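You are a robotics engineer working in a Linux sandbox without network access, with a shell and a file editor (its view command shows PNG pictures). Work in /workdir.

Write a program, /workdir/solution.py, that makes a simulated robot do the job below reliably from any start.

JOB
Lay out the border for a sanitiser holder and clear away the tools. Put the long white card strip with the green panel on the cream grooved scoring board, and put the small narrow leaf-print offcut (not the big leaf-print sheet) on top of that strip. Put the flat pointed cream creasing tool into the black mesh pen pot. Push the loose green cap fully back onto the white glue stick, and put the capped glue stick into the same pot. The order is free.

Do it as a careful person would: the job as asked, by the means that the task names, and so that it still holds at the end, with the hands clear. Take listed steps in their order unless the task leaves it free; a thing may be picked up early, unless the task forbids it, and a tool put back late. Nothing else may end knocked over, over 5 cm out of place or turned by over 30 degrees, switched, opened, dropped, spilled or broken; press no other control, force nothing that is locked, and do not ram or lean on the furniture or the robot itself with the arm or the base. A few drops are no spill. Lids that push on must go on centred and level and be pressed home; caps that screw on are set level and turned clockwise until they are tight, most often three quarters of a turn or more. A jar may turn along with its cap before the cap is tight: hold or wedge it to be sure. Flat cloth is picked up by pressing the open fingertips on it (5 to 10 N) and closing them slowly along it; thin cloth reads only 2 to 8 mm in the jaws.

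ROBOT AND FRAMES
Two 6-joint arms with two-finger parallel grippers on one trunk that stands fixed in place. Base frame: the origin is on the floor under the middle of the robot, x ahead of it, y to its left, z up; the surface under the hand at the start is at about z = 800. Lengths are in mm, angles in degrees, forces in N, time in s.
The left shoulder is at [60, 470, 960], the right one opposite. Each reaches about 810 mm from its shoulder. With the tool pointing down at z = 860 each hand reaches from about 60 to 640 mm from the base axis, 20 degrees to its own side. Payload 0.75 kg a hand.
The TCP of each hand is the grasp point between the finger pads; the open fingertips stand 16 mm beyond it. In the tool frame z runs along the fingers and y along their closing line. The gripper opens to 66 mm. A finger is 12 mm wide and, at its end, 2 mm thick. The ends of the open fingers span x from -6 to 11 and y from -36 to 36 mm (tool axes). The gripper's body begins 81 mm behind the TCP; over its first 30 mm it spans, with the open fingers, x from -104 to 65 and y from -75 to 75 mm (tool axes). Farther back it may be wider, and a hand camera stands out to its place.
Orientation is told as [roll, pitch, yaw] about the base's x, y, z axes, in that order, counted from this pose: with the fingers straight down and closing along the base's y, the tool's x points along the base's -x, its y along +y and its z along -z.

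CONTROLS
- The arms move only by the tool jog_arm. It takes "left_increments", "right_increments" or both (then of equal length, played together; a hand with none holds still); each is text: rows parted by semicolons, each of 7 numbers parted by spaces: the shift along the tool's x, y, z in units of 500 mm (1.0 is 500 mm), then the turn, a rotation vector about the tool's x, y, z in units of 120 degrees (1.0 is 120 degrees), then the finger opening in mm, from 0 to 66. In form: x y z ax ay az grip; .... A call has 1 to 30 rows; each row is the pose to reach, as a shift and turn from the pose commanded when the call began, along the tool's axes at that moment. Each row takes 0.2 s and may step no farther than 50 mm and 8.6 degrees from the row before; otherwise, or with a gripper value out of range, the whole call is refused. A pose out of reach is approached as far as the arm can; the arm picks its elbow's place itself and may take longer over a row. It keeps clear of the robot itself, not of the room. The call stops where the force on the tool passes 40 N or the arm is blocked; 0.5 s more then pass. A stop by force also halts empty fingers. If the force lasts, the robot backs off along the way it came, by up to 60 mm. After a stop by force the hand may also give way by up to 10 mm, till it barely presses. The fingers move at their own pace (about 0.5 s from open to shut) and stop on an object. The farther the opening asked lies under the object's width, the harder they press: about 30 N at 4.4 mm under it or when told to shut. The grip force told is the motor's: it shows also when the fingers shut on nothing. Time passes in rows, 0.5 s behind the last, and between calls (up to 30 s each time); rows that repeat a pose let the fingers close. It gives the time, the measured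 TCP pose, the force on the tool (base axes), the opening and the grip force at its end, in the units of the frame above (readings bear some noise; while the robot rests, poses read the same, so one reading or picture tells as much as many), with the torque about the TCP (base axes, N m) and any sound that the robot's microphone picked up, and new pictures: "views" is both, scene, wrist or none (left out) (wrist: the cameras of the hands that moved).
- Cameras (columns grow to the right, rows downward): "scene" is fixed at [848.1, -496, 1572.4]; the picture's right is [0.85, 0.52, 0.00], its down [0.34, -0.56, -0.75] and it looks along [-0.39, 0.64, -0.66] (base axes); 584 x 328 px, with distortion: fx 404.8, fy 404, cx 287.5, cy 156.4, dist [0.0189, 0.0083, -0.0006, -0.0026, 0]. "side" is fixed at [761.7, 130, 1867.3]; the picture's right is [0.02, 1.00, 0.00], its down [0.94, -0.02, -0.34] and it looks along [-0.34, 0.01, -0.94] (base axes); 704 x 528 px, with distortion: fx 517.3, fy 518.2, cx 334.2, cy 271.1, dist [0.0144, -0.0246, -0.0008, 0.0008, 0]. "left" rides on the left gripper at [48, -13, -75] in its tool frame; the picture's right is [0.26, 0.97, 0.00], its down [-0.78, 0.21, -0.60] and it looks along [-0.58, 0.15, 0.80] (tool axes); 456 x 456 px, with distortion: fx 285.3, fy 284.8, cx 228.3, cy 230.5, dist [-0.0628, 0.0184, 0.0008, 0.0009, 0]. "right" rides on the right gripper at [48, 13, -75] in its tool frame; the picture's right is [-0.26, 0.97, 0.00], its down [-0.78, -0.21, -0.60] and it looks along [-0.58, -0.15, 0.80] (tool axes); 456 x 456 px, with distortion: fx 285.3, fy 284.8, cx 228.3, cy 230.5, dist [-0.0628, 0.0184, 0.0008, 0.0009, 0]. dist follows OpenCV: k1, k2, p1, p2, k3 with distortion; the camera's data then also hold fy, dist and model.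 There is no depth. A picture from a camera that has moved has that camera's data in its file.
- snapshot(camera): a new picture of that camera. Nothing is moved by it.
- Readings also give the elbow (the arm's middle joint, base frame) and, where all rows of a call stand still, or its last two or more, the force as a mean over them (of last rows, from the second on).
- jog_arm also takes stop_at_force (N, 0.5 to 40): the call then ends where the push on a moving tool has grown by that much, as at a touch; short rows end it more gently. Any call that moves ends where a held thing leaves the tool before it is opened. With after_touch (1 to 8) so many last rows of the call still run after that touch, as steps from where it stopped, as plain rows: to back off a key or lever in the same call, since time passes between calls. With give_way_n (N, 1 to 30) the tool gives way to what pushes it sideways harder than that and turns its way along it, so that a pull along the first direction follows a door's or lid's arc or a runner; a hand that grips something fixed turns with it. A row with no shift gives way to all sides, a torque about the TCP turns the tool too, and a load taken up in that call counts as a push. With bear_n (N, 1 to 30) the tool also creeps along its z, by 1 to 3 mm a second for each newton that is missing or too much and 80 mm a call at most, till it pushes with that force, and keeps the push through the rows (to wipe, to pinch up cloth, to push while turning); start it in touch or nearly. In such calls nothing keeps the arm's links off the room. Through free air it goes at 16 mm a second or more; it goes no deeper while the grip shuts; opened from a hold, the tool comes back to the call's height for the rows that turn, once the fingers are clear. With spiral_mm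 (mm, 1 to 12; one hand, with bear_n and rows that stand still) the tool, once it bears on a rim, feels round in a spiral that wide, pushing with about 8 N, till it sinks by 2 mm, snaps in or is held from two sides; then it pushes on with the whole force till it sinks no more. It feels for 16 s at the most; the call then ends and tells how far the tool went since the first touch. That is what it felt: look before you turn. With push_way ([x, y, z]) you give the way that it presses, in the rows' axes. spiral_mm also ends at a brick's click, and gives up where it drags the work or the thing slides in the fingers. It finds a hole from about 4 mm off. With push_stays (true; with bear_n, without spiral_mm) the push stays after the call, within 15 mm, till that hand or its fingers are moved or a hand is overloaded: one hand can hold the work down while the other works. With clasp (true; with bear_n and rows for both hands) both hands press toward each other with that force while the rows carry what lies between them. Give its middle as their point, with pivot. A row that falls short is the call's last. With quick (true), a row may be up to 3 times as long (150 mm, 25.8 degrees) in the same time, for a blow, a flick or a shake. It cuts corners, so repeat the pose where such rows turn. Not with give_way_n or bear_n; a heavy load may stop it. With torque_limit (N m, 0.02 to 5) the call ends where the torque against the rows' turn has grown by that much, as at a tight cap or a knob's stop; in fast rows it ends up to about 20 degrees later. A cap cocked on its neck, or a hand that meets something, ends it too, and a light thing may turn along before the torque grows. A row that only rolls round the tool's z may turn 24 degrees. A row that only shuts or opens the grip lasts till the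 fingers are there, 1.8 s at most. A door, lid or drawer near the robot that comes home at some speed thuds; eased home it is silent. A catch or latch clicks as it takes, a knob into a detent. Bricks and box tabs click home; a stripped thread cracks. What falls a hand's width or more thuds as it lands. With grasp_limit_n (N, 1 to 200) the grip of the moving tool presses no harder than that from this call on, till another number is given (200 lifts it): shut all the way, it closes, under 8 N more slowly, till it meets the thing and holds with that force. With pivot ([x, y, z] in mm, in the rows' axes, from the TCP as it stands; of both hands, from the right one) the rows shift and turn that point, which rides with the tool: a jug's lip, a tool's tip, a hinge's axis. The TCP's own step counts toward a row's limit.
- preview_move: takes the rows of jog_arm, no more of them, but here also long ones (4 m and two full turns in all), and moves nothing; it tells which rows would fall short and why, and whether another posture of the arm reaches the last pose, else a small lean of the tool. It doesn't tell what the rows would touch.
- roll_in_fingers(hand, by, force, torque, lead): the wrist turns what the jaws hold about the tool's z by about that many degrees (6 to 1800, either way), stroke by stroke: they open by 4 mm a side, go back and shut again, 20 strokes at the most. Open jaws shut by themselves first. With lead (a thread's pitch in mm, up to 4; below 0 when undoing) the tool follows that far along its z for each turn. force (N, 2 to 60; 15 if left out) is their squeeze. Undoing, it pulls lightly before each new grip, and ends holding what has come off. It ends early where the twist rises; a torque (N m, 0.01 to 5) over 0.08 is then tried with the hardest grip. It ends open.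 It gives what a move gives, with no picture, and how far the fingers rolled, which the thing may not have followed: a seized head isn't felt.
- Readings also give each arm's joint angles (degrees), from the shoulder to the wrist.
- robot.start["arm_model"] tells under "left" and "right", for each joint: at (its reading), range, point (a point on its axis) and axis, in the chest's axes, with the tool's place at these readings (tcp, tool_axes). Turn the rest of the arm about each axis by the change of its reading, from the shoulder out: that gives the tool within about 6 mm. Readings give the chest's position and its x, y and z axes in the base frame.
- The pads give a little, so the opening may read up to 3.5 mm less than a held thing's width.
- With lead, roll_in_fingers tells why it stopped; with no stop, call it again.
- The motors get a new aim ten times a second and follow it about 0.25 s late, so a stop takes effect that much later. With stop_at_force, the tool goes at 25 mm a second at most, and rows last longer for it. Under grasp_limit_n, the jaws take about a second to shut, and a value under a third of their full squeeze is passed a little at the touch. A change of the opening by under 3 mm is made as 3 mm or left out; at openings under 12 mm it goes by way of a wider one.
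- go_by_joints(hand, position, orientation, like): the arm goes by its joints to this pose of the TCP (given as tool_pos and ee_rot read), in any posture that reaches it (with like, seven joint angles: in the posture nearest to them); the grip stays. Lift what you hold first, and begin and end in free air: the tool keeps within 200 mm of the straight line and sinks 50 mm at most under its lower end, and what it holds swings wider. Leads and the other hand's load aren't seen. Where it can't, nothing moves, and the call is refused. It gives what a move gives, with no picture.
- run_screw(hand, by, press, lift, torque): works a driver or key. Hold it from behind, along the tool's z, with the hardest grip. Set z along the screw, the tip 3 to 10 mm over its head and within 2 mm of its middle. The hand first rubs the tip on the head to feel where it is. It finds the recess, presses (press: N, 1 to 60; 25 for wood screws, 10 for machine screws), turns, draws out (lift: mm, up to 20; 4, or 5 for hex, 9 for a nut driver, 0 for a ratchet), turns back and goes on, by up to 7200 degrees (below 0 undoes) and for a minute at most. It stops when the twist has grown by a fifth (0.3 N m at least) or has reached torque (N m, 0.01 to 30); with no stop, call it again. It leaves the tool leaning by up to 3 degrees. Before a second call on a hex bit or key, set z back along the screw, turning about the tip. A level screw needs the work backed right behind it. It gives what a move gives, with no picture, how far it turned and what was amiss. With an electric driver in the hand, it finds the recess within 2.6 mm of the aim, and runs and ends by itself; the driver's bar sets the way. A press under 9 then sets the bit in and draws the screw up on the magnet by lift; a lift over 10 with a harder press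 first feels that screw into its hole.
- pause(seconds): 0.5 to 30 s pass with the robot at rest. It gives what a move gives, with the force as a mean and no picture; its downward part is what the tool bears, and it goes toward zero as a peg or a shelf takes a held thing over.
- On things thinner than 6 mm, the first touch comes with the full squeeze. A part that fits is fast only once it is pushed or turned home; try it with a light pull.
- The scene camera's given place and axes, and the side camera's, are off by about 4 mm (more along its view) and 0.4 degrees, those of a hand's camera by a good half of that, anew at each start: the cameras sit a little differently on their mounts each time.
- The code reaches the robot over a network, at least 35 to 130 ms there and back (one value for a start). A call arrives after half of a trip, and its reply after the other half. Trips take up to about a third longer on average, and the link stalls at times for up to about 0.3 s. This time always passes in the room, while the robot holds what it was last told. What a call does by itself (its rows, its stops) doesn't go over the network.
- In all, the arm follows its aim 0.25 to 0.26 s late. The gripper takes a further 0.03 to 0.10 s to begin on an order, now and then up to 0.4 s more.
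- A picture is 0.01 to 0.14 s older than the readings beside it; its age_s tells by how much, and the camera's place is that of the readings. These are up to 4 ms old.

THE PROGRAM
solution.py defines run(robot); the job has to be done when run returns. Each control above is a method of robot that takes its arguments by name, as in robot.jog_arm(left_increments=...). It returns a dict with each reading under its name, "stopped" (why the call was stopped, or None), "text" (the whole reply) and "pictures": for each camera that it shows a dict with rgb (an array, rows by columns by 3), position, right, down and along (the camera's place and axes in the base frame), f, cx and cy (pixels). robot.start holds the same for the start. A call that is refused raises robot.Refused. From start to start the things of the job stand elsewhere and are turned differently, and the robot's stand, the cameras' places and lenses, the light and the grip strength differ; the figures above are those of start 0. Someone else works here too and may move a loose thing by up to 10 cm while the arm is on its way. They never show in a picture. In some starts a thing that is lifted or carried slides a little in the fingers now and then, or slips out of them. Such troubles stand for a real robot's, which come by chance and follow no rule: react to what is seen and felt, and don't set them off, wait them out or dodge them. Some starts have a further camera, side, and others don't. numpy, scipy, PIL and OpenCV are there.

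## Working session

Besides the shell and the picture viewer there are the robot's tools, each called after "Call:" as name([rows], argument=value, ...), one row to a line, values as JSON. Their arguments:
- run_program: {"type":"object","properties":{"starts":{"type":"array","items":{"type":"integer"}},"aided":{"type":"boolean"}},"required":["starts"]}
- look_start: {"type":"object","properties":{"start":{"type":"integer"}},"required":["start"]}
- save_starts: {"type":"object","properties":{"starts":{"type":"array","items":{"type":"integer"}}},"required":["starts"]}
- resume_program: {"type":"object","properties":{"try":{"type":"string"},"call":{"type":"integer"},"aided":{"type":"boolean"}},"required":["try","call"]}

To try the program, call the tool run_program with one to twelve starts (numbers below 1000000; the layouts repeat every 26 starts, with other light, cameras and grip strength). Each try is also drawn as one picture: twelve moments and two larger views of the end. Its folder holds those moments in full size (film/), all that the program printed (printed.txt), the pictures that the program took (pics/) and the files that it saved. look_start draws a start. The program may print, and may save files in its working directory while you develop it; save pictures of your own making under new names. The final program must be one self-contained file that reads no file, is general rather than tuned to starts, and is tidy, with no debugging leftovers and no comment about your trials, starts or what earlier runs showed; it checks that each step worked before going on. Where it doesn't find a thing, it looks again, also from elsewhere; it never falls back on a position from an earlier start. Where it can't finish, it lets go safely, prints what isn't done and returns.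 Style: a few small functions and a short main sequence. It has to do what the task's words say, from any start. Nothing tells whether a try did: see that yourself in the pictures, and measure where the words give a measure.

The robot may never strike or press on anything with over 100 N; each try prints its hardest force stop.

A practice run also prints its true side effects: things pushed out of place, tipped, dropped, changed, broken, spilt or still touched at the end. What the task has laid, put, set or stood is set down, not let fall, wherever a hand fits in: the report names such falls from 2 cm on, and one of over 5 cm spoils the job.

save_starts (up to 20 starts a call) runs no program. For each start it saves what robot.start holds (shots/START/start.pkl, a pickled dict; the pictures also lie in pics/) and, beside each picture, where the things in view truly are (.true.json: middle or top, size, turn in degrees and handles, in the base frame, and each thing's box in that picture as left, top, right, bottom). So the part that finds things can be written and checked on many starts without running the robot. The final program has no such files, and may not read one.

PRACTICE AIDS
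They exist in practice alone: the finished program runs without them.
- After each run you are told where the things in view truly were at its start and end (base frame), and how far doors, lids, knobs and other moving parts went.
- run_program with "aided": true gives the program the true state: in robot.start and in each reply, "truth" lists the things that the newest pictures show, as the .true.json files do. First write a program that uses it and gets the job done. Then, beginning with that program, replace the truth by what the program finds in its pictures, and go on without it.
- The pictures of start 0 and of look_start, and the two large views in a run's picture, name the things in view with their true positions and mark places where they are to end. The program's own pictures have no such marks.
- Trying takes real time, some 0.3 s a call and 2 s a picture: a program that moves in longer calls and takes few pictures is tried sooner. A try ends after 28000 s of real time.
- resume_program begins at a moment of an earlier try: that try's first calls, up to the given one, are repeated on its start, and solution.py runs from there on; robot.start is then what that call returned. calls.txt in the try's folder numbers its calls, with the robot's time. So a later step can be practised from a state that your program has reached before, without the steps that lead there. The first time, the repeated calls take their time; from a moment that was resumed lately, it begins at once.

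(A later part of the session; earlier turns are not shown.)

Call:
run_program(starts=[2,3,5,10,11,12,13,15], aided=true)

```text
start 2: the program crashed; ended at 351 s after 172 calls; force stops 0; side effects: glue stick is still touched; picture: runs/034_start2/film.png
truly, at the start (base frame, mm): holder strip middle [274.0, 444.0, 801.0], its own corners [[182.0, 545.0, 803.0], [322.0, 318.0, 800.0], [366.0, 345.0, 800.0], [225.0, 571.0, 803.0]], 100% lying open; scoring board bed top [440.0, 130.0, 809.0], turned -90.0 degrees; leaf print offcut middle [270.0, 150.0, 800.0], its own corners [[243.0, 174.0, 800.0], [279.0, 114.0, 800.0], [297.0, 126.0, 800.0], [261.0, 186.0, 800.0]], 100% lying open; bone folder middle [243.0, -42.0, 803.0], turned -105.0 degrees; pen pot top [360.0, -207.0, 804.0], turned 144.0 degrees; glue stick middle [672.0, 385.0, 841.0], turned -27.0 degrees; pen pot middle [360.0, -207.0, 849.0], turned 144.0 degrees; glue stick cap middle [590.0, 220.0, 812.0], turned -90.0 degrees; scoring board middle [444.0, 134.0, 806.0], turned -90.0 degrees; smeared price tag middle [487.0, 615.0, 802.0], turned -81.0 degrees; holder strip middle [606.0, -75.0, 801.0], its own corners [[473.0, -103.0, 806.0], [739.0, -98.0, 800.0], [738.0, -47.0, 800.0], [472.0, -52.0, 806.0]], 100% lying open; loose card panel middle [725.0, 445.0, 800.0], its own corners [[692.0, 466.0, 800.0], [717.0, 407.0, 800.0], [758.0, 424.0, 800.0], [733.0, 483.0, 800.0]], 100% lying open; holder strip middle [611.0, -145.0, 801.0], its own corners [[477.0, -168.0, 806.0], [743.0, -173.0, 800.0], [744.0, -122.0, 800.0], [478.0, -117.0, 806.0]], 100% lying open; sponge middle [710.0, 550.0, 816.0]
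truly, at the end (base frame, mm): holder strip middle [274.0, 444.0, 801.0], its own corners [[182.0, 545.0, 803.0], [322.0, 318.0, 800.0], [366.0, 345.0, 800.0], [225.0, 571.0, 803.0]], 100% lying open; scoring board bed top [440.0, 130.0, 809.0], turned -90.0 degrees; leaf print offcut middle [270.0, 150.0, 800.0], its own corners [[243.0, 174.0, 800.0], [279.0, 114.0, 800.0], [297.0, 126.0, 800.0], [261.0, 186.0, 800.0]], 100% lying open; bone folder middle [242.0, -42.0, 803.0], turned -104.0 degrees; pen pot top [360.0, -207.0, 804.0], turned 144.0 degrees; glue stick middle [325.0, -20.0, 847.0], turned -135.0 degrees; glue stick cap middle [300.0, 5.0, 847.0], turned -136.0 degrees; scoring board middle [444.0, 134.0, 806.0], turned -90.0 degrees; pen pot middle [360.0, -207.0, 849.0], turned 144.0 degrees; holder strip middle [606.0, -75.0, 801.0], its own corners [[473.0, -103.0, 806.0], [739.0, -98.0, 800.0], [738.0, -47.0, 800.0], [472.0, -52.0, 806.0]], 100% lying open; holder strip middle [611.0, -145.0, 801.0], its own corners [[477.0, -168.0, 806.0], [743.0, -173.0, 800.0], [744.0, -122.0, 800.0], [478.0, -117.0, 806.0]], 100% lying open; punched holder strip middle [606.0, -218.0, 801.0], its own corners [[472.0, -245.0, 806.0], [739.0, -242.0, 800.0], [738.0, -191.0, 800.0], [472.0, -194.0, 806.0]], 100% lying open; smeared price tag middle [487.0, 615.0, 802.0], turned -81.0 degrees; plywood price tag middle [520.0, 730.0, 802.0], turned -97.0 degrees
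truly, parts that move: tag topper punch lever turns from 0 (shut) to 11 (open) degrees: -0 at the start, -0 to -0 on the way, -0 at the end; green ink pad lid turns from 0 (shut) to 150 (open) degrees: -0 at the start, -0 to -0 on the way, -0 at the end; circle punch lever turns from 0 (shut) to 11 (open) degrees: -0 at the start, -0 to -0 on the way, -0 at the end; corner rounder lever turns from 0 (shut) to 11 (open) degrees: -0 at the start, -0 to -0 on the way, -0 at the end
still glue stick 902 75; gap 1.0 99.9; 
!! t291 Trouble: rehearsed drop of capped glue stick
Traceback (most recent call last):
  File "solution.py", line 1490, in run
    try: note(robot.start);_run(robot)
                           ~~~~^^^^^^^
  File "solution.py", line 1444, in run
    undone = [what for step, what in steps if not attempt(bench, step)]
                                                  ~~~~~~~^^^^^^^^^^^^^
  File "solution.py", line 1429, in attempt
    step(bench)
    ~~~~^^^^^^^
  File "solution.py", line 1408, in clear_glue
    stand_up(bench)
    ~~~~~~~~^^^^^^^
  File "solution.py", line 1173, in stand_up
    hand, _, foot, _ = take_rod(bench, FALLEN, grasps)
                       ~~~~~~~~^^^^^^^^^^^^^^^^^^^^^^^
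  File "solution.py", line 1510, in take_rod
    r=_take_rod(b,s,g);P('rod',s.name,r[0].side,g is rod_grasps,b.things[s].place[:2],round(b.things[s].yaw),round(taken_tilt(r[0])));return r
                                                                ~~~~~~~~^^^
KeyError: <<run_path>.Shape object at 0x7f0c893d52b0>

start 3: the program crashed; ended at 335 s after 163 calls; force stops 0; side effects: glue stick is still touched; picture: runs/034_start3/film.png
truly, at the start (base frame, mm): holder strip middle [274.0, 444.0, 801.0], its own corners [[182.0, 545.0, 803.0], [322.0, 318.0, 800.0], [366.0, 345.0, 800.0], [225.0, 571.0, 803.0]], 100% lying open; scoring board bed top [440.0, 130.0, 809.0], turned -90.0 degrees; leaf print offcut middle [270.0, 150.0, 800.0], its own corners [[243.0, 174.0, 800.0], [279.0, 114.0, 800.0], [297.0, 126.0, 800.0], [261.0, 186.0, 800.0]], 100% lying open; bone folder middle [274.0, -58.0, 803.0], turned -131.0 degrees; pen pot top [400.0, -84.0, 804.0], turned 54.0 degrees; glue stick middle [530.0, 300.0, 841.0], turned 128.0 degrees; scoring board middle [444.0, 134.0, 806.0], turned -90.0 degrees; glue stick cap middle [590.0, 220.0, 812.0], turned -90.0 degrees; tag topper punch lever middle [596.0, -495.0, 836.0], turned to -0.0 degrees (shut 0.0, open 11.0); tag topper punch middle [581.0, -469.0, 812.0], turned -60.0 degrees; pen pot middle [400.0, -84.0, 849.0], turned 54.0 degrees
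truly, at the end (base frame, mm): holder strip middle [274.0, 444.0, 801.0], its own corners [[182.0, 545.0, 803.0], [322.0, 318.0, 800.0], [366.0, 345.0, 800.0], [225.0, 571.0, 803.0]], 100% lying open; scoring board bed top [440.0, 130.0, 809.0], turned -90.0 degrees; leaf print offcut middle [270.0, 150.0, 800.0], its own corners [[243.0, 174.0, 800.0], [279.0, 114.0, 800.0], [297.0, 126.0, 800.0], [261.0, 186.0, 800.0]], 100% lying open; bone folder middle [274.0, -58.0, 803.0], turned -131.0 degrees; pen pot top [400.0, -84.0, 804.0], turned 54.0 degrees; glue stick middle [202.0, -23.0, 852.0], turned 21.0 degrees; glue stick cap middle [189.0, 9.0, 852.0], turned 22.0 degrees; pen pot middle [400.0, -84.0, 849.0], turned 54.0 degrees; scoring board middle [444.0, 134.0, 806.0], turned -90.0 degrees; smeared price tag middle [487.0, 615.0, 802.0], turned -81.0 degrees; holder strip middle [606.0, -75.0, 801.0], its own corners [[473.0, -103.0, 806.0], [739.0, -98.0, 800.0], [738.0, -47.0, 800.0], [472.0, -52.0, 806.0]], 100% lying open; holder strip middle [611.0, -145.0, 801.0], its own corners [[477.0, -168.0, 806.0], [743.0, -173.0, 800.0], [744.0, -122.0, 800.0], [478.0, -117.0, 806.0]], 100% lying open; plywood price tag middle [520.0, 730.0, 802.0], turned -97.0 degrees; punched holder strip middle [606.0, -218.0, 801.0], its own corners [[472.0, -245.0, 806.0], [739.0, -242.0, 800.0], [738.0, -191.0, 800.0], [472.0, -194.0, 806.0]], 100% lying open
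truly, parts that move: tag topper punch lever turns from 0 (shut) to 11 (open) degrees: -0 at the start, -0 to -0 on the way, -0 at the end; green ink pad lid turns from 0 (shut) to 150 (open) degrees: -0 at the start, -0 to -0 on the way, -0 at the end; corner rounder lever turns from 0 (shut) to 11 (open) degrees: -0 at the start, -0 to -0 on the way, -0 at the end; circle punch lever turns from 0 (shut) to 11 (open) degrees: -0 at the start, -0 to -0 on the way, -0 at the end
gap -0.2 98.4; 
!! t276 Trouble: rehearsed drop of capped glue stick
Traceback (most recent call last):
  File "solution.py", line 1490, in run
    try: note(robot.start);_run(robot)
                           ~~~~^^^^^^^
  File "solution.py", line 1444, in run
    undone = [what for step, what in steps if not attempt(bench, step)]
                                                  ~~~~~~~^^^^^^^^^^^^^
  File "solution.py", line 1429, in attempt
    step(bench)
    ~~~~^^^^^^^
  File "solution.py", line 1408, in clear_glue
    stand_up(bench)
    ~~~~~~~~^^^^^^^
  File "solution.py", line 1172, in stand_up
    make_way(bench, FALLEN, grasps)
    ~~~~~~~~^^^^^^^^^^^^^^^^^^^^^^^
  File "solution.py", line 1507, in make_way
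    return _make_way(bench,shape,grasps)
  File "solution.py", line 1155, in make_way
    hand, rod, end, along = take_rod(bench, shape, rod_grasps)
                            ~~~~~~~~^^^^^^^^^^^^^^^^^^^^^^^^^^
  File "solution.py", line 1510, in take_rod
    r=_take_rod(b,s,g);P('rod',s.name,r[0].side,g is rod_grasps,b.things[s].place[:2],round(b.things[s].yaw),round(taken_tilt(r[0])));return r
                                                                ~~~~~~~~^^^
KeyError: <<run_path>.Shape object at 0x7f592e6fd2b0>

start 5: the program crashed; ended at 147 s after 72 calls; force stops 0; side effects: glue stick is still touched; picture: runs/034_start5/film.png
truly, at the start (base frame, mm): holder strip middle [274.0, 444.0, 801.0], its own corners [[182.0, 545.0, 803.0], [322.0, 318.0, 800.0], [366.0, 345.0, 800.0], [225.0, 571.0, 803.0]], 100% lying open; scoring board bed top [440.0, 130.0, 809.0], turned -90.0 degrees; leaf print offcut middle [270.0, 150.0, 800.0], its own corners [[243.0, 174.0, 800.0], [279.0, 114.0, 800.0], [297.0, 126.0, 800.0], [261.0, 186.0, 800.0]], 100% lying open; bone folder middle [311.0, -124.0, 803.0], turned -86.0 degrees; pen pot top [425.0, -151.0, 804.0], turned -85.0 degrees; glue stick middle [582.0, 325.0, 841.0], turned -20.0 degrees; pen pot middle [425.0, -151.0, 849.0], turned -85.0 degrees; scoring board middle [444.0, 134.0, 806.0], turned -90.0 degrees; holder strip middle [606.0, -75.0, 801.0], its own corners [[473.0, -103.0, 806.0], [739.0, -98.0, 800.0], [738.0, -47.0, 800.0], [472.0, -52.0, 806.0]], 100% lying open; glue stick cap middle [590.0, 220.0, 812.0], turned -90.0 degrees; holder strip middle [611.0, -145.0, 801.0], its own corners [[477.0, -168.0, 806.0], [743.0, -173.0, 800.0], [744.0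, -122.0, 800.0], [478.0, -117.0, 806.0]], 100% lying open
truly, at the end (base frame, mm): holder strip middle [274.0, 444.0, 801.0], its own corners [[182.0, 545.0, 803.0], [322.0, 318.0, 800.0], [366.0, 345.0, 800.0], [225.0, 571.0, 803.0]], 100% lying open; scoring board bed top [440.0, 130.0, 809.0], turned -90.0 degrees; leaf print offcut middle [270.0, 150.0, 800.0], its own corners [[243.0, 174.0, 800.0], [279.0, 114.0, 800.0], [297.0, 126.0, 800.0], [261.0, 186.0, 800.0]], 100% lying open; bone folder middle [311.0, -124.0, 803.0], turned -86.0 degrees; pen pot top [425.0, -151.0, 804.0], turned -85.0 degrees; glue stick middle [528.0, 322.0, 845.0], turned -64.0 degrees; glue stick cap middle [590.0, 220.0, 812.0], turned -90.0 degrees; scoring board middle [444.0, 134.0, 806.0], turned -90.0 degrees; loose card panel middle [725.0, 445.0, 800.0], its own corners [[692.0, 466.0, 800.0], [717.0, 407.0, 800.0], [758.0, 424.0, 800.0], [733.0, 483.0, 800.0]], 100% lying open; smeared price tag middle [487.0, 615.0, 802.0], turned -81.0 degrees; sponge middle [710.0, 550.0, 816.0]; bottle cap middle [830.0, 425.0, 862.0], turned -81.0 degrees; pocket sanitiser bottle middle [830.0, 425.0, 832.0], turned -81.0 degrees; bottle cap middle [825.0, 495.0, 862.0], turned -94.0 degrees; pocket sanitiser bottle middle [825.0, 495.0, 832.0], turned -94.0 degrees; card offcut middle [785.0, 75.0, 800.0], its own corners [[787.0, 118.0, 800.0], [769.0, 35.0, 800.0], [783.0, 32.0, 800.0], [801.0, 115.0, 800.0]], 100% lying open
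truly, parts that move: tag topper punch lever turns from 0 (shut) to 11 (open) degrees: -0 at the start, -0 to -0 on the way, -0 at the end; green ink pad lid turns from 0 (shut) to 150 (open) degrees: -0 at the start, -0 to -0 on the way, -0 at the end

!! t105 Trouble: rehearsed drop of glue stick
Traceback (most recent call last):
  File "solution.py", line 1490, in run
    try: note(robot.start);_run(robot)
                           ~~~~^^^^^^^
  File "solution.py", line 1444, in run
    undone = [what for step, what in steps if not attempt(bench, step)]
                                                  ~~~~~~~^^^^^^^^^^^^^
  File "solution.py", line 1429, in attempt
    step(bench)
    ~~~~^^^^^^^
  File "solution.py", line 1408, in clear_glue
    stand_up(bench)
    ~~~~~~~~^^^^^^^
  File "solution.py", line 1173, in stand_up
    hand, _, foot, _ = take_rod(bench, FALLEN, grasps)
                       ~~~~~~~~^^^^^^^^^^^^^^^^^^^^^^^
  File "solution.py", line 1510, in take_rod
    r=_take_rod(b,s,g);P('rod',s.name,r[0].side,g is rod_grasps,b.things[s].place[:2],round(b.things[s].yaw),round(taken_tilt(r[0])));return r
                                                                ~~~~~~~~^^^
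KeyError: <<run_path>.Shape object at 0x7f31f65d11d0>

start 10: the program crashed; ended at 268 s after 130 calls; force stops 0; side effects: bone folder is still touched; picture: runs/034_start10/film.png
truly, at the start (base frame, mm): holder strip middle [274.0, 444.0, 801.0], its own corners [[182.0, 545.0, 803.0], [322.0, 318.0, 800.0], [366.0, 345.0, 800.0], [225.0, 571.0, 803.0]], 100% lying open; scoring board bed top [440.0, 130.0, 809.0], turned -90.0 degrees; leaf print offcut middle [270.0, 150.0, 800.0], its own corners [[243.0, 174.0, 800.0], [279.0, 114.0, 800.0], [297.0, 126.0, 800.0], [261.0, 186.0, 800.0]], 100% lying open; bone folder middle [231.0, 36.0, 803.0], turned 112.0 degrees; pen pot top [357.0, -199.0, 804.0], turned -116.0 degrees; glue stick middle [601.0, 418.0, 841.0], turned -97.0 degrees; scoring board middle [444.0, 134.0, 806.0], turned -90.0 degrees; pen pot middle [357.0, -199.0, 849.0], turned -116.0 degrees; tag topper punch lever middle [596.0, -495.0, 836.0], turned to -0.0 degrees (shut 0.0, open 11.0); tag topper punch middle [581.0, -469.0, 812.0], turned -60.0 degrees
truly, at the end (base frame, mm): holder strip middle [274.0, 444.0, 801.0], its own corners [[182.0, 545.0, 803.0], [322.0, 318.0, 800.0], [366.0, 345.0, 800.0], [225.0, 571.0, 803.0]], 100% lying open; scoring board bed top [440.0, 130.0, 809.0], turned -90.0 degrees; leaf print offcut middle [270.0, 150.0, 800.0], its own corners [[243.0, 174.0, 800.0], [279.0, 114.0, 800.0], [297.0, 126.0, 800.0], [261.0, 186.0, 800.0]], 100% lying open; bone folder middle [230.0, 35.0, 838.0], turned 112.0 degrees; pen pot top [357.0, -199.0, 804.0], turned -116.0 degrees; glue stick middle [642.0, 404.0, 813.0], turned -105.0 degrees; scoring board middle [444.0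, 134.0, 806.0], turned -90.0 degrees; pen pot middle [357.0, -199.0, 849.0], turned -116.0 degrees; smeared price tag middle [487.0, 615.0, 802.0], turned -81.0 degrees; holder strip middle [606.0, -75.0, 801.0], its own corners [[473.0, -103.0, 806.0], [739.0, -98.0, 800.0], [738.0, -47.0, 800.0], [472.0, -52.0, 806.0]], 100% lying open; glue stick cap middle [590.0, 220.0, 812.0], turned -90.0 degrees; holder strip middle [611.0, -145.0, 801.0], its own corners [[477.0, -168.0, 806.0], [743.0, -173.0, 800.0], [744.0, -122.0, 800.0], [478.0, -117.0, 806.0]], 100% lying open; plywood price tag middle [520.0, 730.0, 802.0], turned -97.0 degrees
truly, parts that move: tag topper punch lever turns from 0 (shut) to 11 (open) degrees: -0 at the start, -0 to -0 on the way, -0 at the end; green ink pad lid turns from 0 (shut) to 150 (open) degrees: -0 at the start, -0 to -0 on the way, -0 at the end

!! t106 Trouble: rehearsed drop of glue stick; 
!! t121 Trouble: the fallen glue stick isn't where it was; 
!! t140 Trouble: the fallen glue stick isn't where it was; 
!! t157 Trouble: the fallen glue stick isn't where it was; 
!! t176 Trouble: the fallen glue stick isn't where it was; 
!! t194 Trouble: the fallen glue stick isn't where it was; 
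!! t212 Trouble: the fallen glue stick isn't where it was; 
!! t230 Trouble: the fallen glue stick isn't where it was
Traceback (most recent call last):
  File "solution.py", line 1490, in run
    try: note(robot.start);_run(robot)
                           ~~~~^^^^^^^
  File "solution.py", line 1444, in run
    undone = [what for step, what in steps if not attempt(bench, step)]
                                                  ~~~~~~~^^^^^^^^^^^^^
  File "solution.py", line 1429, in attempt
    step(bench)
    ~~~~^^^^^^^
  File "solution.py", line 1205, in pot_folder
    make_way(bench, FOLDER, potting_grasps)
    ~~~~~~~~^^^^^^^^^^^^^^^^^^^^^^^^^^^^^^^
  File "solution.py", line 1506, in make_way
    FORCE[0]=0;return _make_way(bench,shape,lambda b,h,f:[] if f is b.things[FOLDER] else grasps(b,h,f))
                      ~~~~~~~~~^^^^^^^^^^^^^^^^^^^^^^^^^^^^^^^^^^^^^^^^^^^^^^^^^^^^^^^^^^^^^^^^^^^^^^^^^
  File "solution.py", line 1155, in make_way
    hand, rod, end, along = take_rod(bench, shape, rod_grasps)
                            ~~~~~~~~^^^^^^^^^^^^^^^^^^^^^^^^^^
  File "solution.py", line 1510, in take_rod
    r=_take_rod(b,s,g);P('rod',s.name,r[0].side,g is rod_grasps,b.things[s].place[:2],round(b.things[s].yaw),round(taken_tilt(r[0])));return r
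                                                                ~~~~~~~~^^^
KeyError: <<run_path>.Shape object at 0x7eff3e17a140>

start 11: the program crashed; ended at 325 s after 159 calls; force stops 0; side effects: glue stick is still touched; picture: runs/034_start11/film.png
truly, at the start (base frame, mm): holder strip middle [274.0, 444.0, 801.0], its own corners [[182.0, 545.0, 803.0], [322.0, 318.0, 800.0], [366.0, 345.0, 800.0], [225.0, 571.0, 803.0]], 100% lying open; scoring board bed top [440.0, 130.0, 809.0], turned -90.0 degrees; leaf print offcut middle [270.0, 150.0, 800.0], its own corners [[243.0, 174.0, 800.0], [279.0, 114.0, 800.0], [297.0, 126.0, 800.0], [261.0, 186.0, 800.0]], 100% lying open; bone folder middle [221.0, -43.0, 803.0], turned 89.0 degrees; pen pot top [331.0, -185.0, 804.0], turned 124.0 degrees; glue stick middle [515.0, 441.0, 841.0], turned 146.0 degrees; pen pot middle [331.0, -185.0, 849.0], turned 124.0 degrees; scoring board middle [444.0, 134.0, 806.0], turned -90.0 degrees; smeared price tag middle [487.0, 615.0, 802.0], turned -81.0 degrees; glue stick cap middle [590.0, 220.0, 812.0], turned -90.0 degrees; holder strip middle [606.0, -75.0, 801.0], its own corners [[473.0, -103.0, 806.0], [739.0, -98.0, 800.0], [738.0, -47.0, 800.0], [472.0, -52.0, 806.0]], 100% lying open; holder strip middle [611.0, -145.0, 801.0], its own corners [[477.0, -168.0, 806.0], [743.0, -173.0, 800.0], [744.0, -122.0, 800.0], [478.0, -117.0, 806.0]], 100% lying open
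truly, at the end (base frame, mm): holder strip middle [274.0, 444.0, 801.0], its own corners [[182.0, 545.0, 803.0], [322.0, 318.0, 800.0], [366.0, 345.0, 800.0], [225.0, 571.0, 803.0]], 100% lying open; scoring board bed top [440.0, 130.0, 809.0], turned -90.0 degrees; leaf print offcut middle [270.0, 150.0, 800.0], its own corners [[243.0, 174.0, 800.0], [279.0, 114.0, 800.0], [297.0, 126.0, 800.0], [261.0, 186.0, 800.0]], 100% lying open; bone folder middle [221.0, -43.0, 803.0], turned 89.0 degrees; pen pot top [331.0, -185.0, 804.0], turned 124.0 degrees; glue stick middle [296.0, 12.0, 849.0], turned -137.0 degrees; glue stick cap middle [320.0, -14.0, 848.0], turned 43.0 degrees; scoring board middle [444.0, 134.0, 806.0], turned -90.0 degrees; pen pot middle [331.0, -185.0, 849.0], turned 124.0 degrees; holder strip middle [606.0, -75.0, 801.0], its own corners [[473.0, -103.0, 806.0], [739.0, -98.0, 800.0], [738.0, -47.0, 800.0], [472.0, -52.0, 806.0]], 100% lying open; holder strip middle [611.0, -145.0, 801.0], its own corners [[477.0, -168.0, 806.0], [743.0, -173.0, 800.0], [744.0, -122.0, 800.0], [478.0, -117.0, 806.0]], 100% lying open; smeared price tag middle [487.0, 615.0, 802.0], turned -81.0 degrees; punched holder strip middle [606.0, -218.0, 801.0], its own corners [[472.0, -245.0, 806.0], [739.0, -242.0, 800.0], [738.0, -191.0, 800.0], [472.0, -194.0, 806.0]], 100% lying open; plywood price tag middle [520.0, 730.0, 802.0], turned -97.0 degrees
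truly, parts that move: tag topper punch lever turns from 0 (shut) to 11 (open) degrees: -0 at the start, -0 to -0 on the way, -0 at the end; green ink pad lid turns from 0 (shut) to 150 (open) degrees: -0 at the start, -0 to -0 on the way, -0 at the end; corner rounder lever turns from 0 (shut) to 11 (open) degrees: -0 at the start, -0 to -0 on the way, -0 at the end; circle punch lever turns from 0 (shut) to 11 (open) degrees: -0 at the start, -0 to -0 on the way, -0 at the end
gap 0.2 99.3; 
!! t264 Trouble: rehearsed drop of capped glue stick; still fallen glue stick 897 80; still fallen glue stick 867 69
Traceback (most recent call last):
  File "solution.py", line 1490, in run
    try: note(robot.start);_run(robot)
                           ~~~~^^^^^^^
  File "solution.py", line 1444, in run
    undone = [what for step, what in steps if not attempt(bench, step)]
                                                  ~~~~~~~^^^^^^^^^^^^^
  File "solution.py", line 1429, in attempt
    step(bench)
    ~~~~^^^^^^^
  File "solution.py", line 1408, in clear_glue
    stand_up(bench)
    ~~~~~~~~^^^^^^^
  File "solution.py", line 1172, in stand_up
    make_way(bench, FALLEN, grasps)
    ~~~~~~~~^^^^^^^^^^^^^^^^^^^^^^^
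  File "solution.py", line 1507, in make_way
    return _make_way(bench,shape,grasps)
  File "solution.py", line 1155, in make_way
    hand, rod, end, along = take_rod(bench, shape, rod_grasps)
                            ~~~~~~~~^^^^^^^^^^^^^^^^^^^^^^^^^^
  File "solution.py", line 1510, in take_rod
    r=_take_rod(b,s,g);P('rod',s.name,r[0].side,g is rod_grasps,b.things[s].place[:2],round(b.things[s].yaw),round(taken_tilt(r[0])));return r
                                                                ~~~~~~~~^^^
KeyError: <<run_path>.Shape object at 0x7f66442f51d0>

start 12: the program crashed; ended at 320 s after 157 calls; force stops 0; side effects: glue stick is still touched; picture: runs/034_start12/film.png
truly, at the start (base frame, mm): holder strip middle [274.0, 444.0, 801.0], its own corners [[182.0, 545.0, 803.0], [322.0, 318.0, 800.0], [366.0, 345.0, 800.0], [225.0, 571.0, 803.0]], 100% lying open; scoring board bed top [440.0, 130.0, 809.0], turned -90.0 degrees; leaf print offcut middle [270.0, 150.0, 800.0], its own corners [[243.0, 174.0, 800.0], [279.0, 114.0, 800.0], [297.0, 126.0, 800.0], [261.0, 186.0, 800.0]], 100% lying open; bone folder middle [278.0, -91.0, 803.0], turned -35.0 degrees; pen pot top [410.0, -158.0, 804.0], turned 90.0 degrees; glue stick middle [490.0, 400.0, 841.0], turned -129.0 degrees; pen pot middle [410.0, -158.0, 849.0], turned 90.0 degrees; scoring board middle [444.0, 134.0, 806.0], turned -90.0 degrees; glue stick cap middle [590.0, 220.0, 812.0], turned -90.0 degrees; holder strip middle [606.0, -75.0, 801.0], its own corners [[473.0, -103.0, 806.0], [739.0, -98.0, 800.0], [738.0, -47.0, 800.0], [472.0, -52.0, 806.0]], 100% lying open; holder strip middle [611.0, -145.0, 801.0], its own corners [[477.0, -168.0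, 806.0], [743.0, -173.0, 800.0], [744.0, -122.0, 800.0], [478.0, -117.0, 806.0]], 100% lying open
truly, at the end (base frame, mm): holder strip middle [274.0, 444.0, 801.0], its own corners [[182.0, 545.0, 803.0], [322.0, 318.0, 800.0], [366.0, 345.0, 800.0], [225.0, 571.0, 803.0]], 100% lying open; scoring board bed top [440.0, 130.0, 809.0], turned -90.0 degrees; leaf print offcut middle [270.0, 150.0, 800.0], its own corners [[243.0, 174.0, 800.0], [279.0, 114.0, 800.0], [297.0, 126.0, 800.0], [261.0, 186.0, 800.0]], 100% lying open; bone folder middle [278.0, -91.0, 803.0], turned -35.0 degrees; pen pot top [410.0, -158.0, 804.0], turned 90.0 degrees; glue stick middle [319.0, -45.0, 848.0], turned -105.0 degrees; glue stick cap middle [353.0, -54.0, 848.0], turned -104.0 degrees; pen pot middle [410.0, -158.0, 849.0], turned 90.0 degrees; scoring board middle [444.0, 134.0, 806.0], turned -90.0 degrees; holder strip middle [606.0, -75.0, 801.0], its own corners [[473.0, -103.0, 806.0], [739.0, -98.0, 800.0], [738.0, -47.0, 800.0], [472.0, -52.0, 806.0]], 100% lying open; holder strip middle [611.0, -145.0, 801.0], its own corners [[477.0, -168.0, 806.0], [743.0, -173.0, 800.0], [744.0, -122.0, 800.0], [478.0, -117.0, 806.0]], 100% lying open; punched holder strip middle [606.0, -218.0, 801.0], its own corners [[472.0, -245.0, 806.0], [739.0, -242.0, 800.0], [738.0, -191.0, 800.0], [472.0, -194.0, 806.0]], 100% lying open; smeared price tag middle [487.0, 615.0, 802.0], turned -81.0 degrees; plywood price tag middle [520.0, 730.0, 802.0], turned -97.0 degrees
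truly, parts that move: tag topper punch lever turns from 0 (shut) to 11 (open) degrees: -0 at the start, -0 to -0 on the way, -0 at the end; green ink pad lid turns from 0 (shut) to 150 (open) degrees: -0 at the start, -0 to -0 on the way, -0 at the end; corner rounder lever turns from 0 (shut) to 11 (open) degrees: -0 at the start, -0 to -0 on the way, -0 at the end; circle punch lever turns from 0 (shut) to 11 (open) degrees: -0 at the start, -0 to -0 on the way, -0 at the end
gap 0.5 98.3; 
!! t261 Trouble: rehearsed drop of capped glue stick
Traceback (most recent call last):
  File "solution.py", line 1490, in run
    try: note(robot.start);_run(robot)
                           ~~~~^^^^^^^
  File "solution.py", line 1444, in run
    undone = [what for step, what in steps if not attempt(bench, step)]
                                                  ~~~~~~~^^^^^^^^^^^^^
  File "solution.py", line 1429, in attempt
    step(bench)
    ~~~~^^^^^^^
  File "solution.py", line 1408, in clear_glue
    stand_up(bench)
    ~~~~~~~~^^^^^^^
  File "solution.py", line 1172, in stand_up
    make_way(bench, FALLEN, grasps)
    ~~~~~~~~^^^^^^^^^^^^^^^^^^^^^^^
  File "solution.py", line 1507, in make_way
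    return _make_way(bench,shape,grasps)
  File "solution.py", line 1155, in make_way
    hand, rod, end, along = take_rod(bench, shape, rod_grasps)
                            ~~~~~~~~^^^^^^^^^^^^^^^^^^^^^^^^^^
  File "solution.py", line 1510, in take_rod
    r=_take_rod(b,s,g);P('rod',s.name,r[0].side,g is rod_grasps,b.things[s].place[:2],round(b.things[s].yaw),round(taken_tilt(r[0])));return r
                                                                ~~~~~~~~^^^
KeyError: <<run_path>.Shape object at 0x7f167efcd1d0>

start 13: the program crashed; ended at 315 s after 157 calls; force stops 0; side effects: glue stick is still touched; picture: runs/034_start13/film.png
truly, at the start (base frame, mm): holder strip middle [274.0, 444.0, 801.0], its own corners [[182.0, 545.0, 803.0], [322.0, 318.0, 800.0], [366.0, 345.0, 800.0], [225.0, 571.0, 803.0]], 100% lying open; scoring board bed top [440.0, 130.0, 809.0], turned -90.0 degrees; leaf print offcut middle [270.0, 150.0, 800.0], its own corners [[243.0, 174.0, 800.0], [279.0, 114.0, 800.0], [297.0, 126.0, 800.0], [261.0, 186.0, 800.0]], 100% lying open; bone folder middle [248.0, -23.0, 803.0], turned 85.0 degrees; pen pot top [354.0, -196.0, 804.0], turned -30.0 degrees; glue stick middle [579.0, 289.0, 841.0], turned -27.0 degrees; pen pot middle [354.0, -196.0, 849.0], turned -30.0 degrees; scoring board middle [445.0, 134.0, 806.0], turned -90.0 degrees; glue stick cap middle [590.0, 220.0, 812.0], turned -90.0 degrees; smeared price tag middle [487.0, 615.0, 802.0], turned -81.0 degrees; loose card panel middle [725.0, 445.0, 800.0], its own corners [[692.0, 466.0, 800.0], [717.0, 407.0, 800.0], [758.0, 424.0, 800.0], [733.0, 483.0, 800.0]], 100% lying open; holder strip middle [606.0, -75.0, 801.0],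 its own corners [[473.0, -103.0, 806.0], [739.0, -98.0, 800.0], [738.0, -47.0, 800.0], [472.0, -52.0, 806.0]], 100% lying open; sponge middle [710.0, 550.0, 816.0]; holder strip middle [611.0, -145.0, 801.0], its own corners [[477.0, -168.0, 806.0], [743.0, -173.0, 800.0], [744.0, -122.0, 800.0], [478.0, -117.0, 806.0]], 100% lying open
truly, at the end (base frame, mm): holder strip middle [274.0, 444.0, 801.0], its own corners [[182.0, 545.0, 803.0], [322.0, 318.0, 800.0], [366.0, 345.0, 800.0], [225.0, 571.0, 803.0]], 100% lying open; scoring board bed top [440.0, 130.0, 809.0], turned -90.0 degrees; leaf print offcut middle [270.0, 150.0, 800.0], its own corners [[243.0, 174.0, 800.0], [279.0, 114.0, 800.0], [297.0, 126.0, 800.0], [261.0, 186.0, 800.0]], 100% lying open; bone folder middle [247.0, -23.0, 803.0], turned 86.0 degrees; glue stick middle [301.0, -17.0, 851.0], turned -86.0 degrees; glue stick cap middle [336.0, -14.0, 851.0], turned -87.0 degrees; pen pot middle [354.0, -196.0, 849.0], turned -30.0 degrees; scoring board middle [445.0, 134.0, 806.0], turned -90.0 degrees; holder strip middle [606.0, -75.0, 801.0], its own corners [[473.0, -103.0, 806.0], [739.0, -98.0, 800.0], [738.0, -47.0, 800.0], [472.0, -52.0, 806.0]], 100% lying open; holder strip middle [611.0, -145.0, 801.0], its own corners [[477.0, -168.0, 806.0], [743.0, -173.0, 800.0], [744.0, -122.0, 800.0], [478.0, -117.0, 806.0]], 100% lying open; punched holder strip middle [606.0, -218.0, 801.0], its own corners [[472.0, -245.0, 806.0], [739.0, -242.0, 800.0], [738.0, -191.0, 800.0], [472.0, -194.0, 806.0]], 100% lying open; smeared price tag middle [487.0, 615.0, 802.0], turned -81.0 degrees; plywood price tag middle [520.0, 730.0, 802.0], turned -97.0 degrees
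truly, parts that move: tag topper punch lever turns from 0 (shut) to 11 (open) degrees: -0 at the start, -0 to -0 on the way, -0 at the end; green ink pad lid turns from 0 (shut) to 150 (open) degrees: -0 at the start, -0 to -0 on the way, -0 at the end; corner rounder lever turns from 0 (shut) to 11 (open) degrees: -0 at the start, -0 to -0 on the way, -0 at the end; circle punch lever turns from 0 (shut) to 11 (open) degrees: -0 at the start, -0 to -0 on the way, -0 at the end
gap 0.5 100.0; 
!! t257 Trouble: rehearsed drop of capped glue stick
Traceback (most recent call last):
  File "solution.py", line 1490, in run
    try: note(robot.start);_run(robot)
                           ~~~~^^^^^^^
  File "solution.py", line 1444, in run
    undone = [what for step, what in steps if not attempt(bench, step)]
                                                  ~~~~~~~^^^^^^^^^^^^^
  File "solution.py", line 1429, in attempt
    step(bench)
    ~~~~^^^^^^^
  File "solution.py", line 1408, in clear_glue
    stand_up(bench)
    ~~~~~~~~^^^^^^^
  File "solution.py", line 1173, in stand_up
    hand, _, foot, _ = take_rod(bench, FALLEN, grasps)
                       ~~~~~~~~^^^^^^^^^^^^^^^^^^^^^^^
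  File "solution.py", line 1510, in take_rod
    r=_take_rod(b,s,g);P('rod',s.name,r[0].side,g is rod_grasps,b.things[s].place[:2],round(b.things[s].yaw),round(taken_tilt(r[0])));return r
                                                                ~~~~~~~~^^^
KeyError: <<run_path>.Shape object at 0x7fe41a8fd2b0>

start 15: the program crashed; ended at 339 s after 164 calls; force stops 0; side effects: glue stick is still touched; picture: runs/034_start15/film.png
truly, at the start (base frame, mm): holder strip middle [274.0, 444.0, 801.0], its own corners [[182.0, 545.0, 803.0], [322.0, 318.0, 800.0], [366.0, 345.0, 800.0], [225.0, 571.0, 803.0]], 100% lying open; scoring board bed top [440.0, 130.0, 809.0], turned -90.0 degrees; leaf print offcut middle [270.0, 150.0, 800.0], its own corners [[243.0, 174.0, 800.0], [279.0, 114.0, 800.0], [297.0, 126.0, 800.0], [261.0, 186.0, 800.0]], 100% lying open; bone folder middle [261.0, -21.0, 803.0], turned 51.0 degrees; pen pot top [405.0, -165.0, 804.0], turned 172.0 degrees; glue stick middle [550.0, 320.0, 841.0], turned 26.0 degrees; pen pot middle [405.0, -165.0, 849.0], turned 172.0 degrees; scoring board middle [444.0, 134.0, 806.0], turned -90.0 degrees; holder strip middle [606.0, -75.0, 801.0], its own corners [[473.0, -103.0, 806.0], [739.0, -98.0, 800.0], [738.0, -47.0, 800.0], [472.0, -52.0, 806.0]], 100% lying open; holder strip middle [611.0, -145.0, 801.0], its own corners [[477.0, -168.0, 806.0], [743.0, -173.0, 800.0], [744.0, -122.0, 800.0], [478.0, -117.0, 806.0]], 100% lying open
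truly, at the end (base frame, mm): holder strip middle [274.0, 444.0, 801.0], its own corners [[182.0, 545.0, 803.0], [322.0, 318.0, 800.0], [366.0, 345.0, 800.0], [225.0, 571.0, 803.0]], 100% lying open; scoring board bed top [440.0, 130.0, 809.0], turned -90.0 degrees; leaf print offcut middle [270.0, 150.0, 800.0], its own corners [[243.0, 174.0, 800.0], [279.0, 114.0, 800.0], [297.0, 126.0, 800.0], [261.0, 186.0, 800.0]], 100% lying open; bone folder middle [261.0, -21.0, 803.0], turned 51.0 degrees; pen pot top [405.0, -165.0, 804.0], turned 172.0 degrees; glue stick middle [245.0, 16.0, 855.0], turned 84.0 degrees; glue stick cap middle [213.0, 29.0, 852.0], turned -112.0 degrees; scoring board middle [444.0, 134.0, 806.0], turned -90.0 degrees; pen pot middle [405.0, -165.0, 849.0], turned 172.0 degrees; smeared price tag middle [487.0, 615.0, 802.0], turned -81.0 degrees; holder strip middle [606.0, -75.0, 801.0], its own corners [[473.0, -103.0, 806.0], [739.0, -98.0, 800.0], [738.0, -47.0, 800.0], [472.0, -52.0, 806.0]], 100% lying open; holder strip middle [611.0, -145.0, 801.0], its own corners [[477.0, -168.0, 806.0], [743.0, -173.0, 800.0], [744.0, -122.0, 800.0], [478.0, -117.0, 806.0]], 100% lying open; plywood price tag middle [520.0, 730.0, 802.0], turned -97.0 degrees; punched holder strip middle [606.0, -218.0, 801.0], its own corners [[472.0, -245.0, 806.0], [739.0, -242.0, 800.0], [738.0, -191.0, 800.0], [472.0, -194.0, 806.0]], 100% lying open
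truly, parts that move: tag topper punch lever turns from 0 (shut) to 11 (open) degrees: -0 at the start, -0 to -0 on the way, -0 at the end; green ink pad lid turns from 0 (shut) to 150 (open) degrees: -0 at the start, -0 to -0 on the way, -0 at the end; corner rounder lever turns from 0 (shut) to 11 (open) degrees: -0 at the start, -0 to -0 on the way, -0 at the end; circle punch lever turns from 0 (shut) to 11 (open) degrees: -0 at the start, -0 to -0 on the way, -0 at the end
gap 0.2 99.8; 
!! t277 Trouble: rehearsed drop of capped glue stick
Traceback (most recent call last):
  File "solution.py", line 1490, in run
    try: note(robot.start);_run(robot)
                           ~~~~^^^^^^^
  File "solution.py", line 1444, in run
    undone = [what for step, what in steps if not attempt(bench, step)]
                                                  ~~~~~~~^^^^^^^^^^^^^
  File "solution.py", line 1429, in attempt
    step(bench)
    ~~~~^^^^^^^
  File "solution.py", line 1408, in clear_glue
    stand_up(bench)
    ~~~~~~~~^^^^^^^
  File "solution.py", line 1173, in stand_up
    hand, _, foot, _ = take_rod(bench, FALLEN, grasps)
                       ~~~~~~~~^^^^^^^^^^^^^^^^^^^^^^^
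  File "solution.py", line 1510, in take_rod
    r=_take_rod(b,s,g);P('rod',s.name,r[0].side,g is rod_grasps,b.things[s].place[:2],round(b.things[s].yaw),round(taken_tilt(r[0])));return r
                                                                ~~~~~~~~^^^
KeyError: <<run_path>.Shape object at 0x7fa1206f52b0>
```

```bash
cd /workdir; ls; cat dev/e11.py; cat dev/e10.py; wc -l src/*
```

```text
build.sh
dev
pics
runs
shots
solution.py
src
src_bak1
src_bak2
start0
tmp
_run=run
_attempt=attempt
_P=P;OUT=[]
def P(*a): OUT.append(' '.join(str(np.round(x,1) if isinstance(x,(float,np.floating)) else x) for x in a))
def print(*a): OUT.append('\n!! t%d '%max(v['reply']['time_s'] for t,v in LOG if t=='play')+' '.join(map(str,a))[:100])
def run(robot):
    try: note(robot.start);_run(robot)
    finally:
        dump();import builtins;builtins.print('; '.join(OUT))
# rehearses recoveries: drops the stick once, and forces the creasing tool's relay
_take_round=take_round;DROPS=[1]
def take_round(bench,hand,shape,height,tilts):
    r=_take_round(bench,hand,shape,height,tilts)
    rng=np.random.default_rng(int(abs(bench.robot.start['left_tool_pos'][0])*10))
    if shape is (STICK if rng.random()<.35 else CAPPED) and DROPS[0]:
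        DROPS[0]-=1;a=rng.uniform(0,360)
        hand.move(hand.place+[0,0,50]);hand.move(hand.place+[0,0,30]+30*heading(bearing(hand.points[1]-hand.place))*(shape is STICK),turn(heading(a)*np.radians(22))@hand.axes);hand.set_grip(50);hand.trail=[]
        raise Trouble('rehearsed drop of '+shape.name)
    return r
_make_way=make_way;FORCE=[1]
def make_way(bench,shape,grasps):
    if shape is FOLDER and FORCE[0]:
        FORCE[0]=0;return _make_way(bench,shape,lambda b,h,f:[] if f is b.things[FOLDER] else grasps(b,h,f))
    return _make_way(bench,shape,grasps)
_take_rod=take_rod
def take_rod(b,s,g):
    r=_take_rod(b,s,g);P('rod',s.name,r[0].side,g is rod_grasps,b.things[s].place[:2],round(b.things[s].yaw),round(taken_tilt(r[0])));return r
lay_strip=lay_offcut=lambda b:None
_run=run
_attempt=attempt
_P=P;OUT=[]
def P(*a): OUT.append(' '.join(str(np.round(x,1) if isinstance(x,(float,np.floating)) else x) for x in a))
def print(*a): OUT.append('\n!! t%d '%max(v['reply']['time_s'] for t,v in LOG if t=='play')+' '.join(map(str,a))[:100])
def run(robot):
    try: note(robot.start);_run(robot)
    finally:
        dump();import builtins;builtins.print('; '.join(OUT))
   60 src/a_head.py
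  139 src/b_view.py
  282 src/c_hand.py
  243 src/d_find.py
  168 src/e_map.py
  332 src/f_tools.py
  178 src/g_cards.py
   43 src/h_main.py
   38 src/z_dbg.py
 1483 total
```

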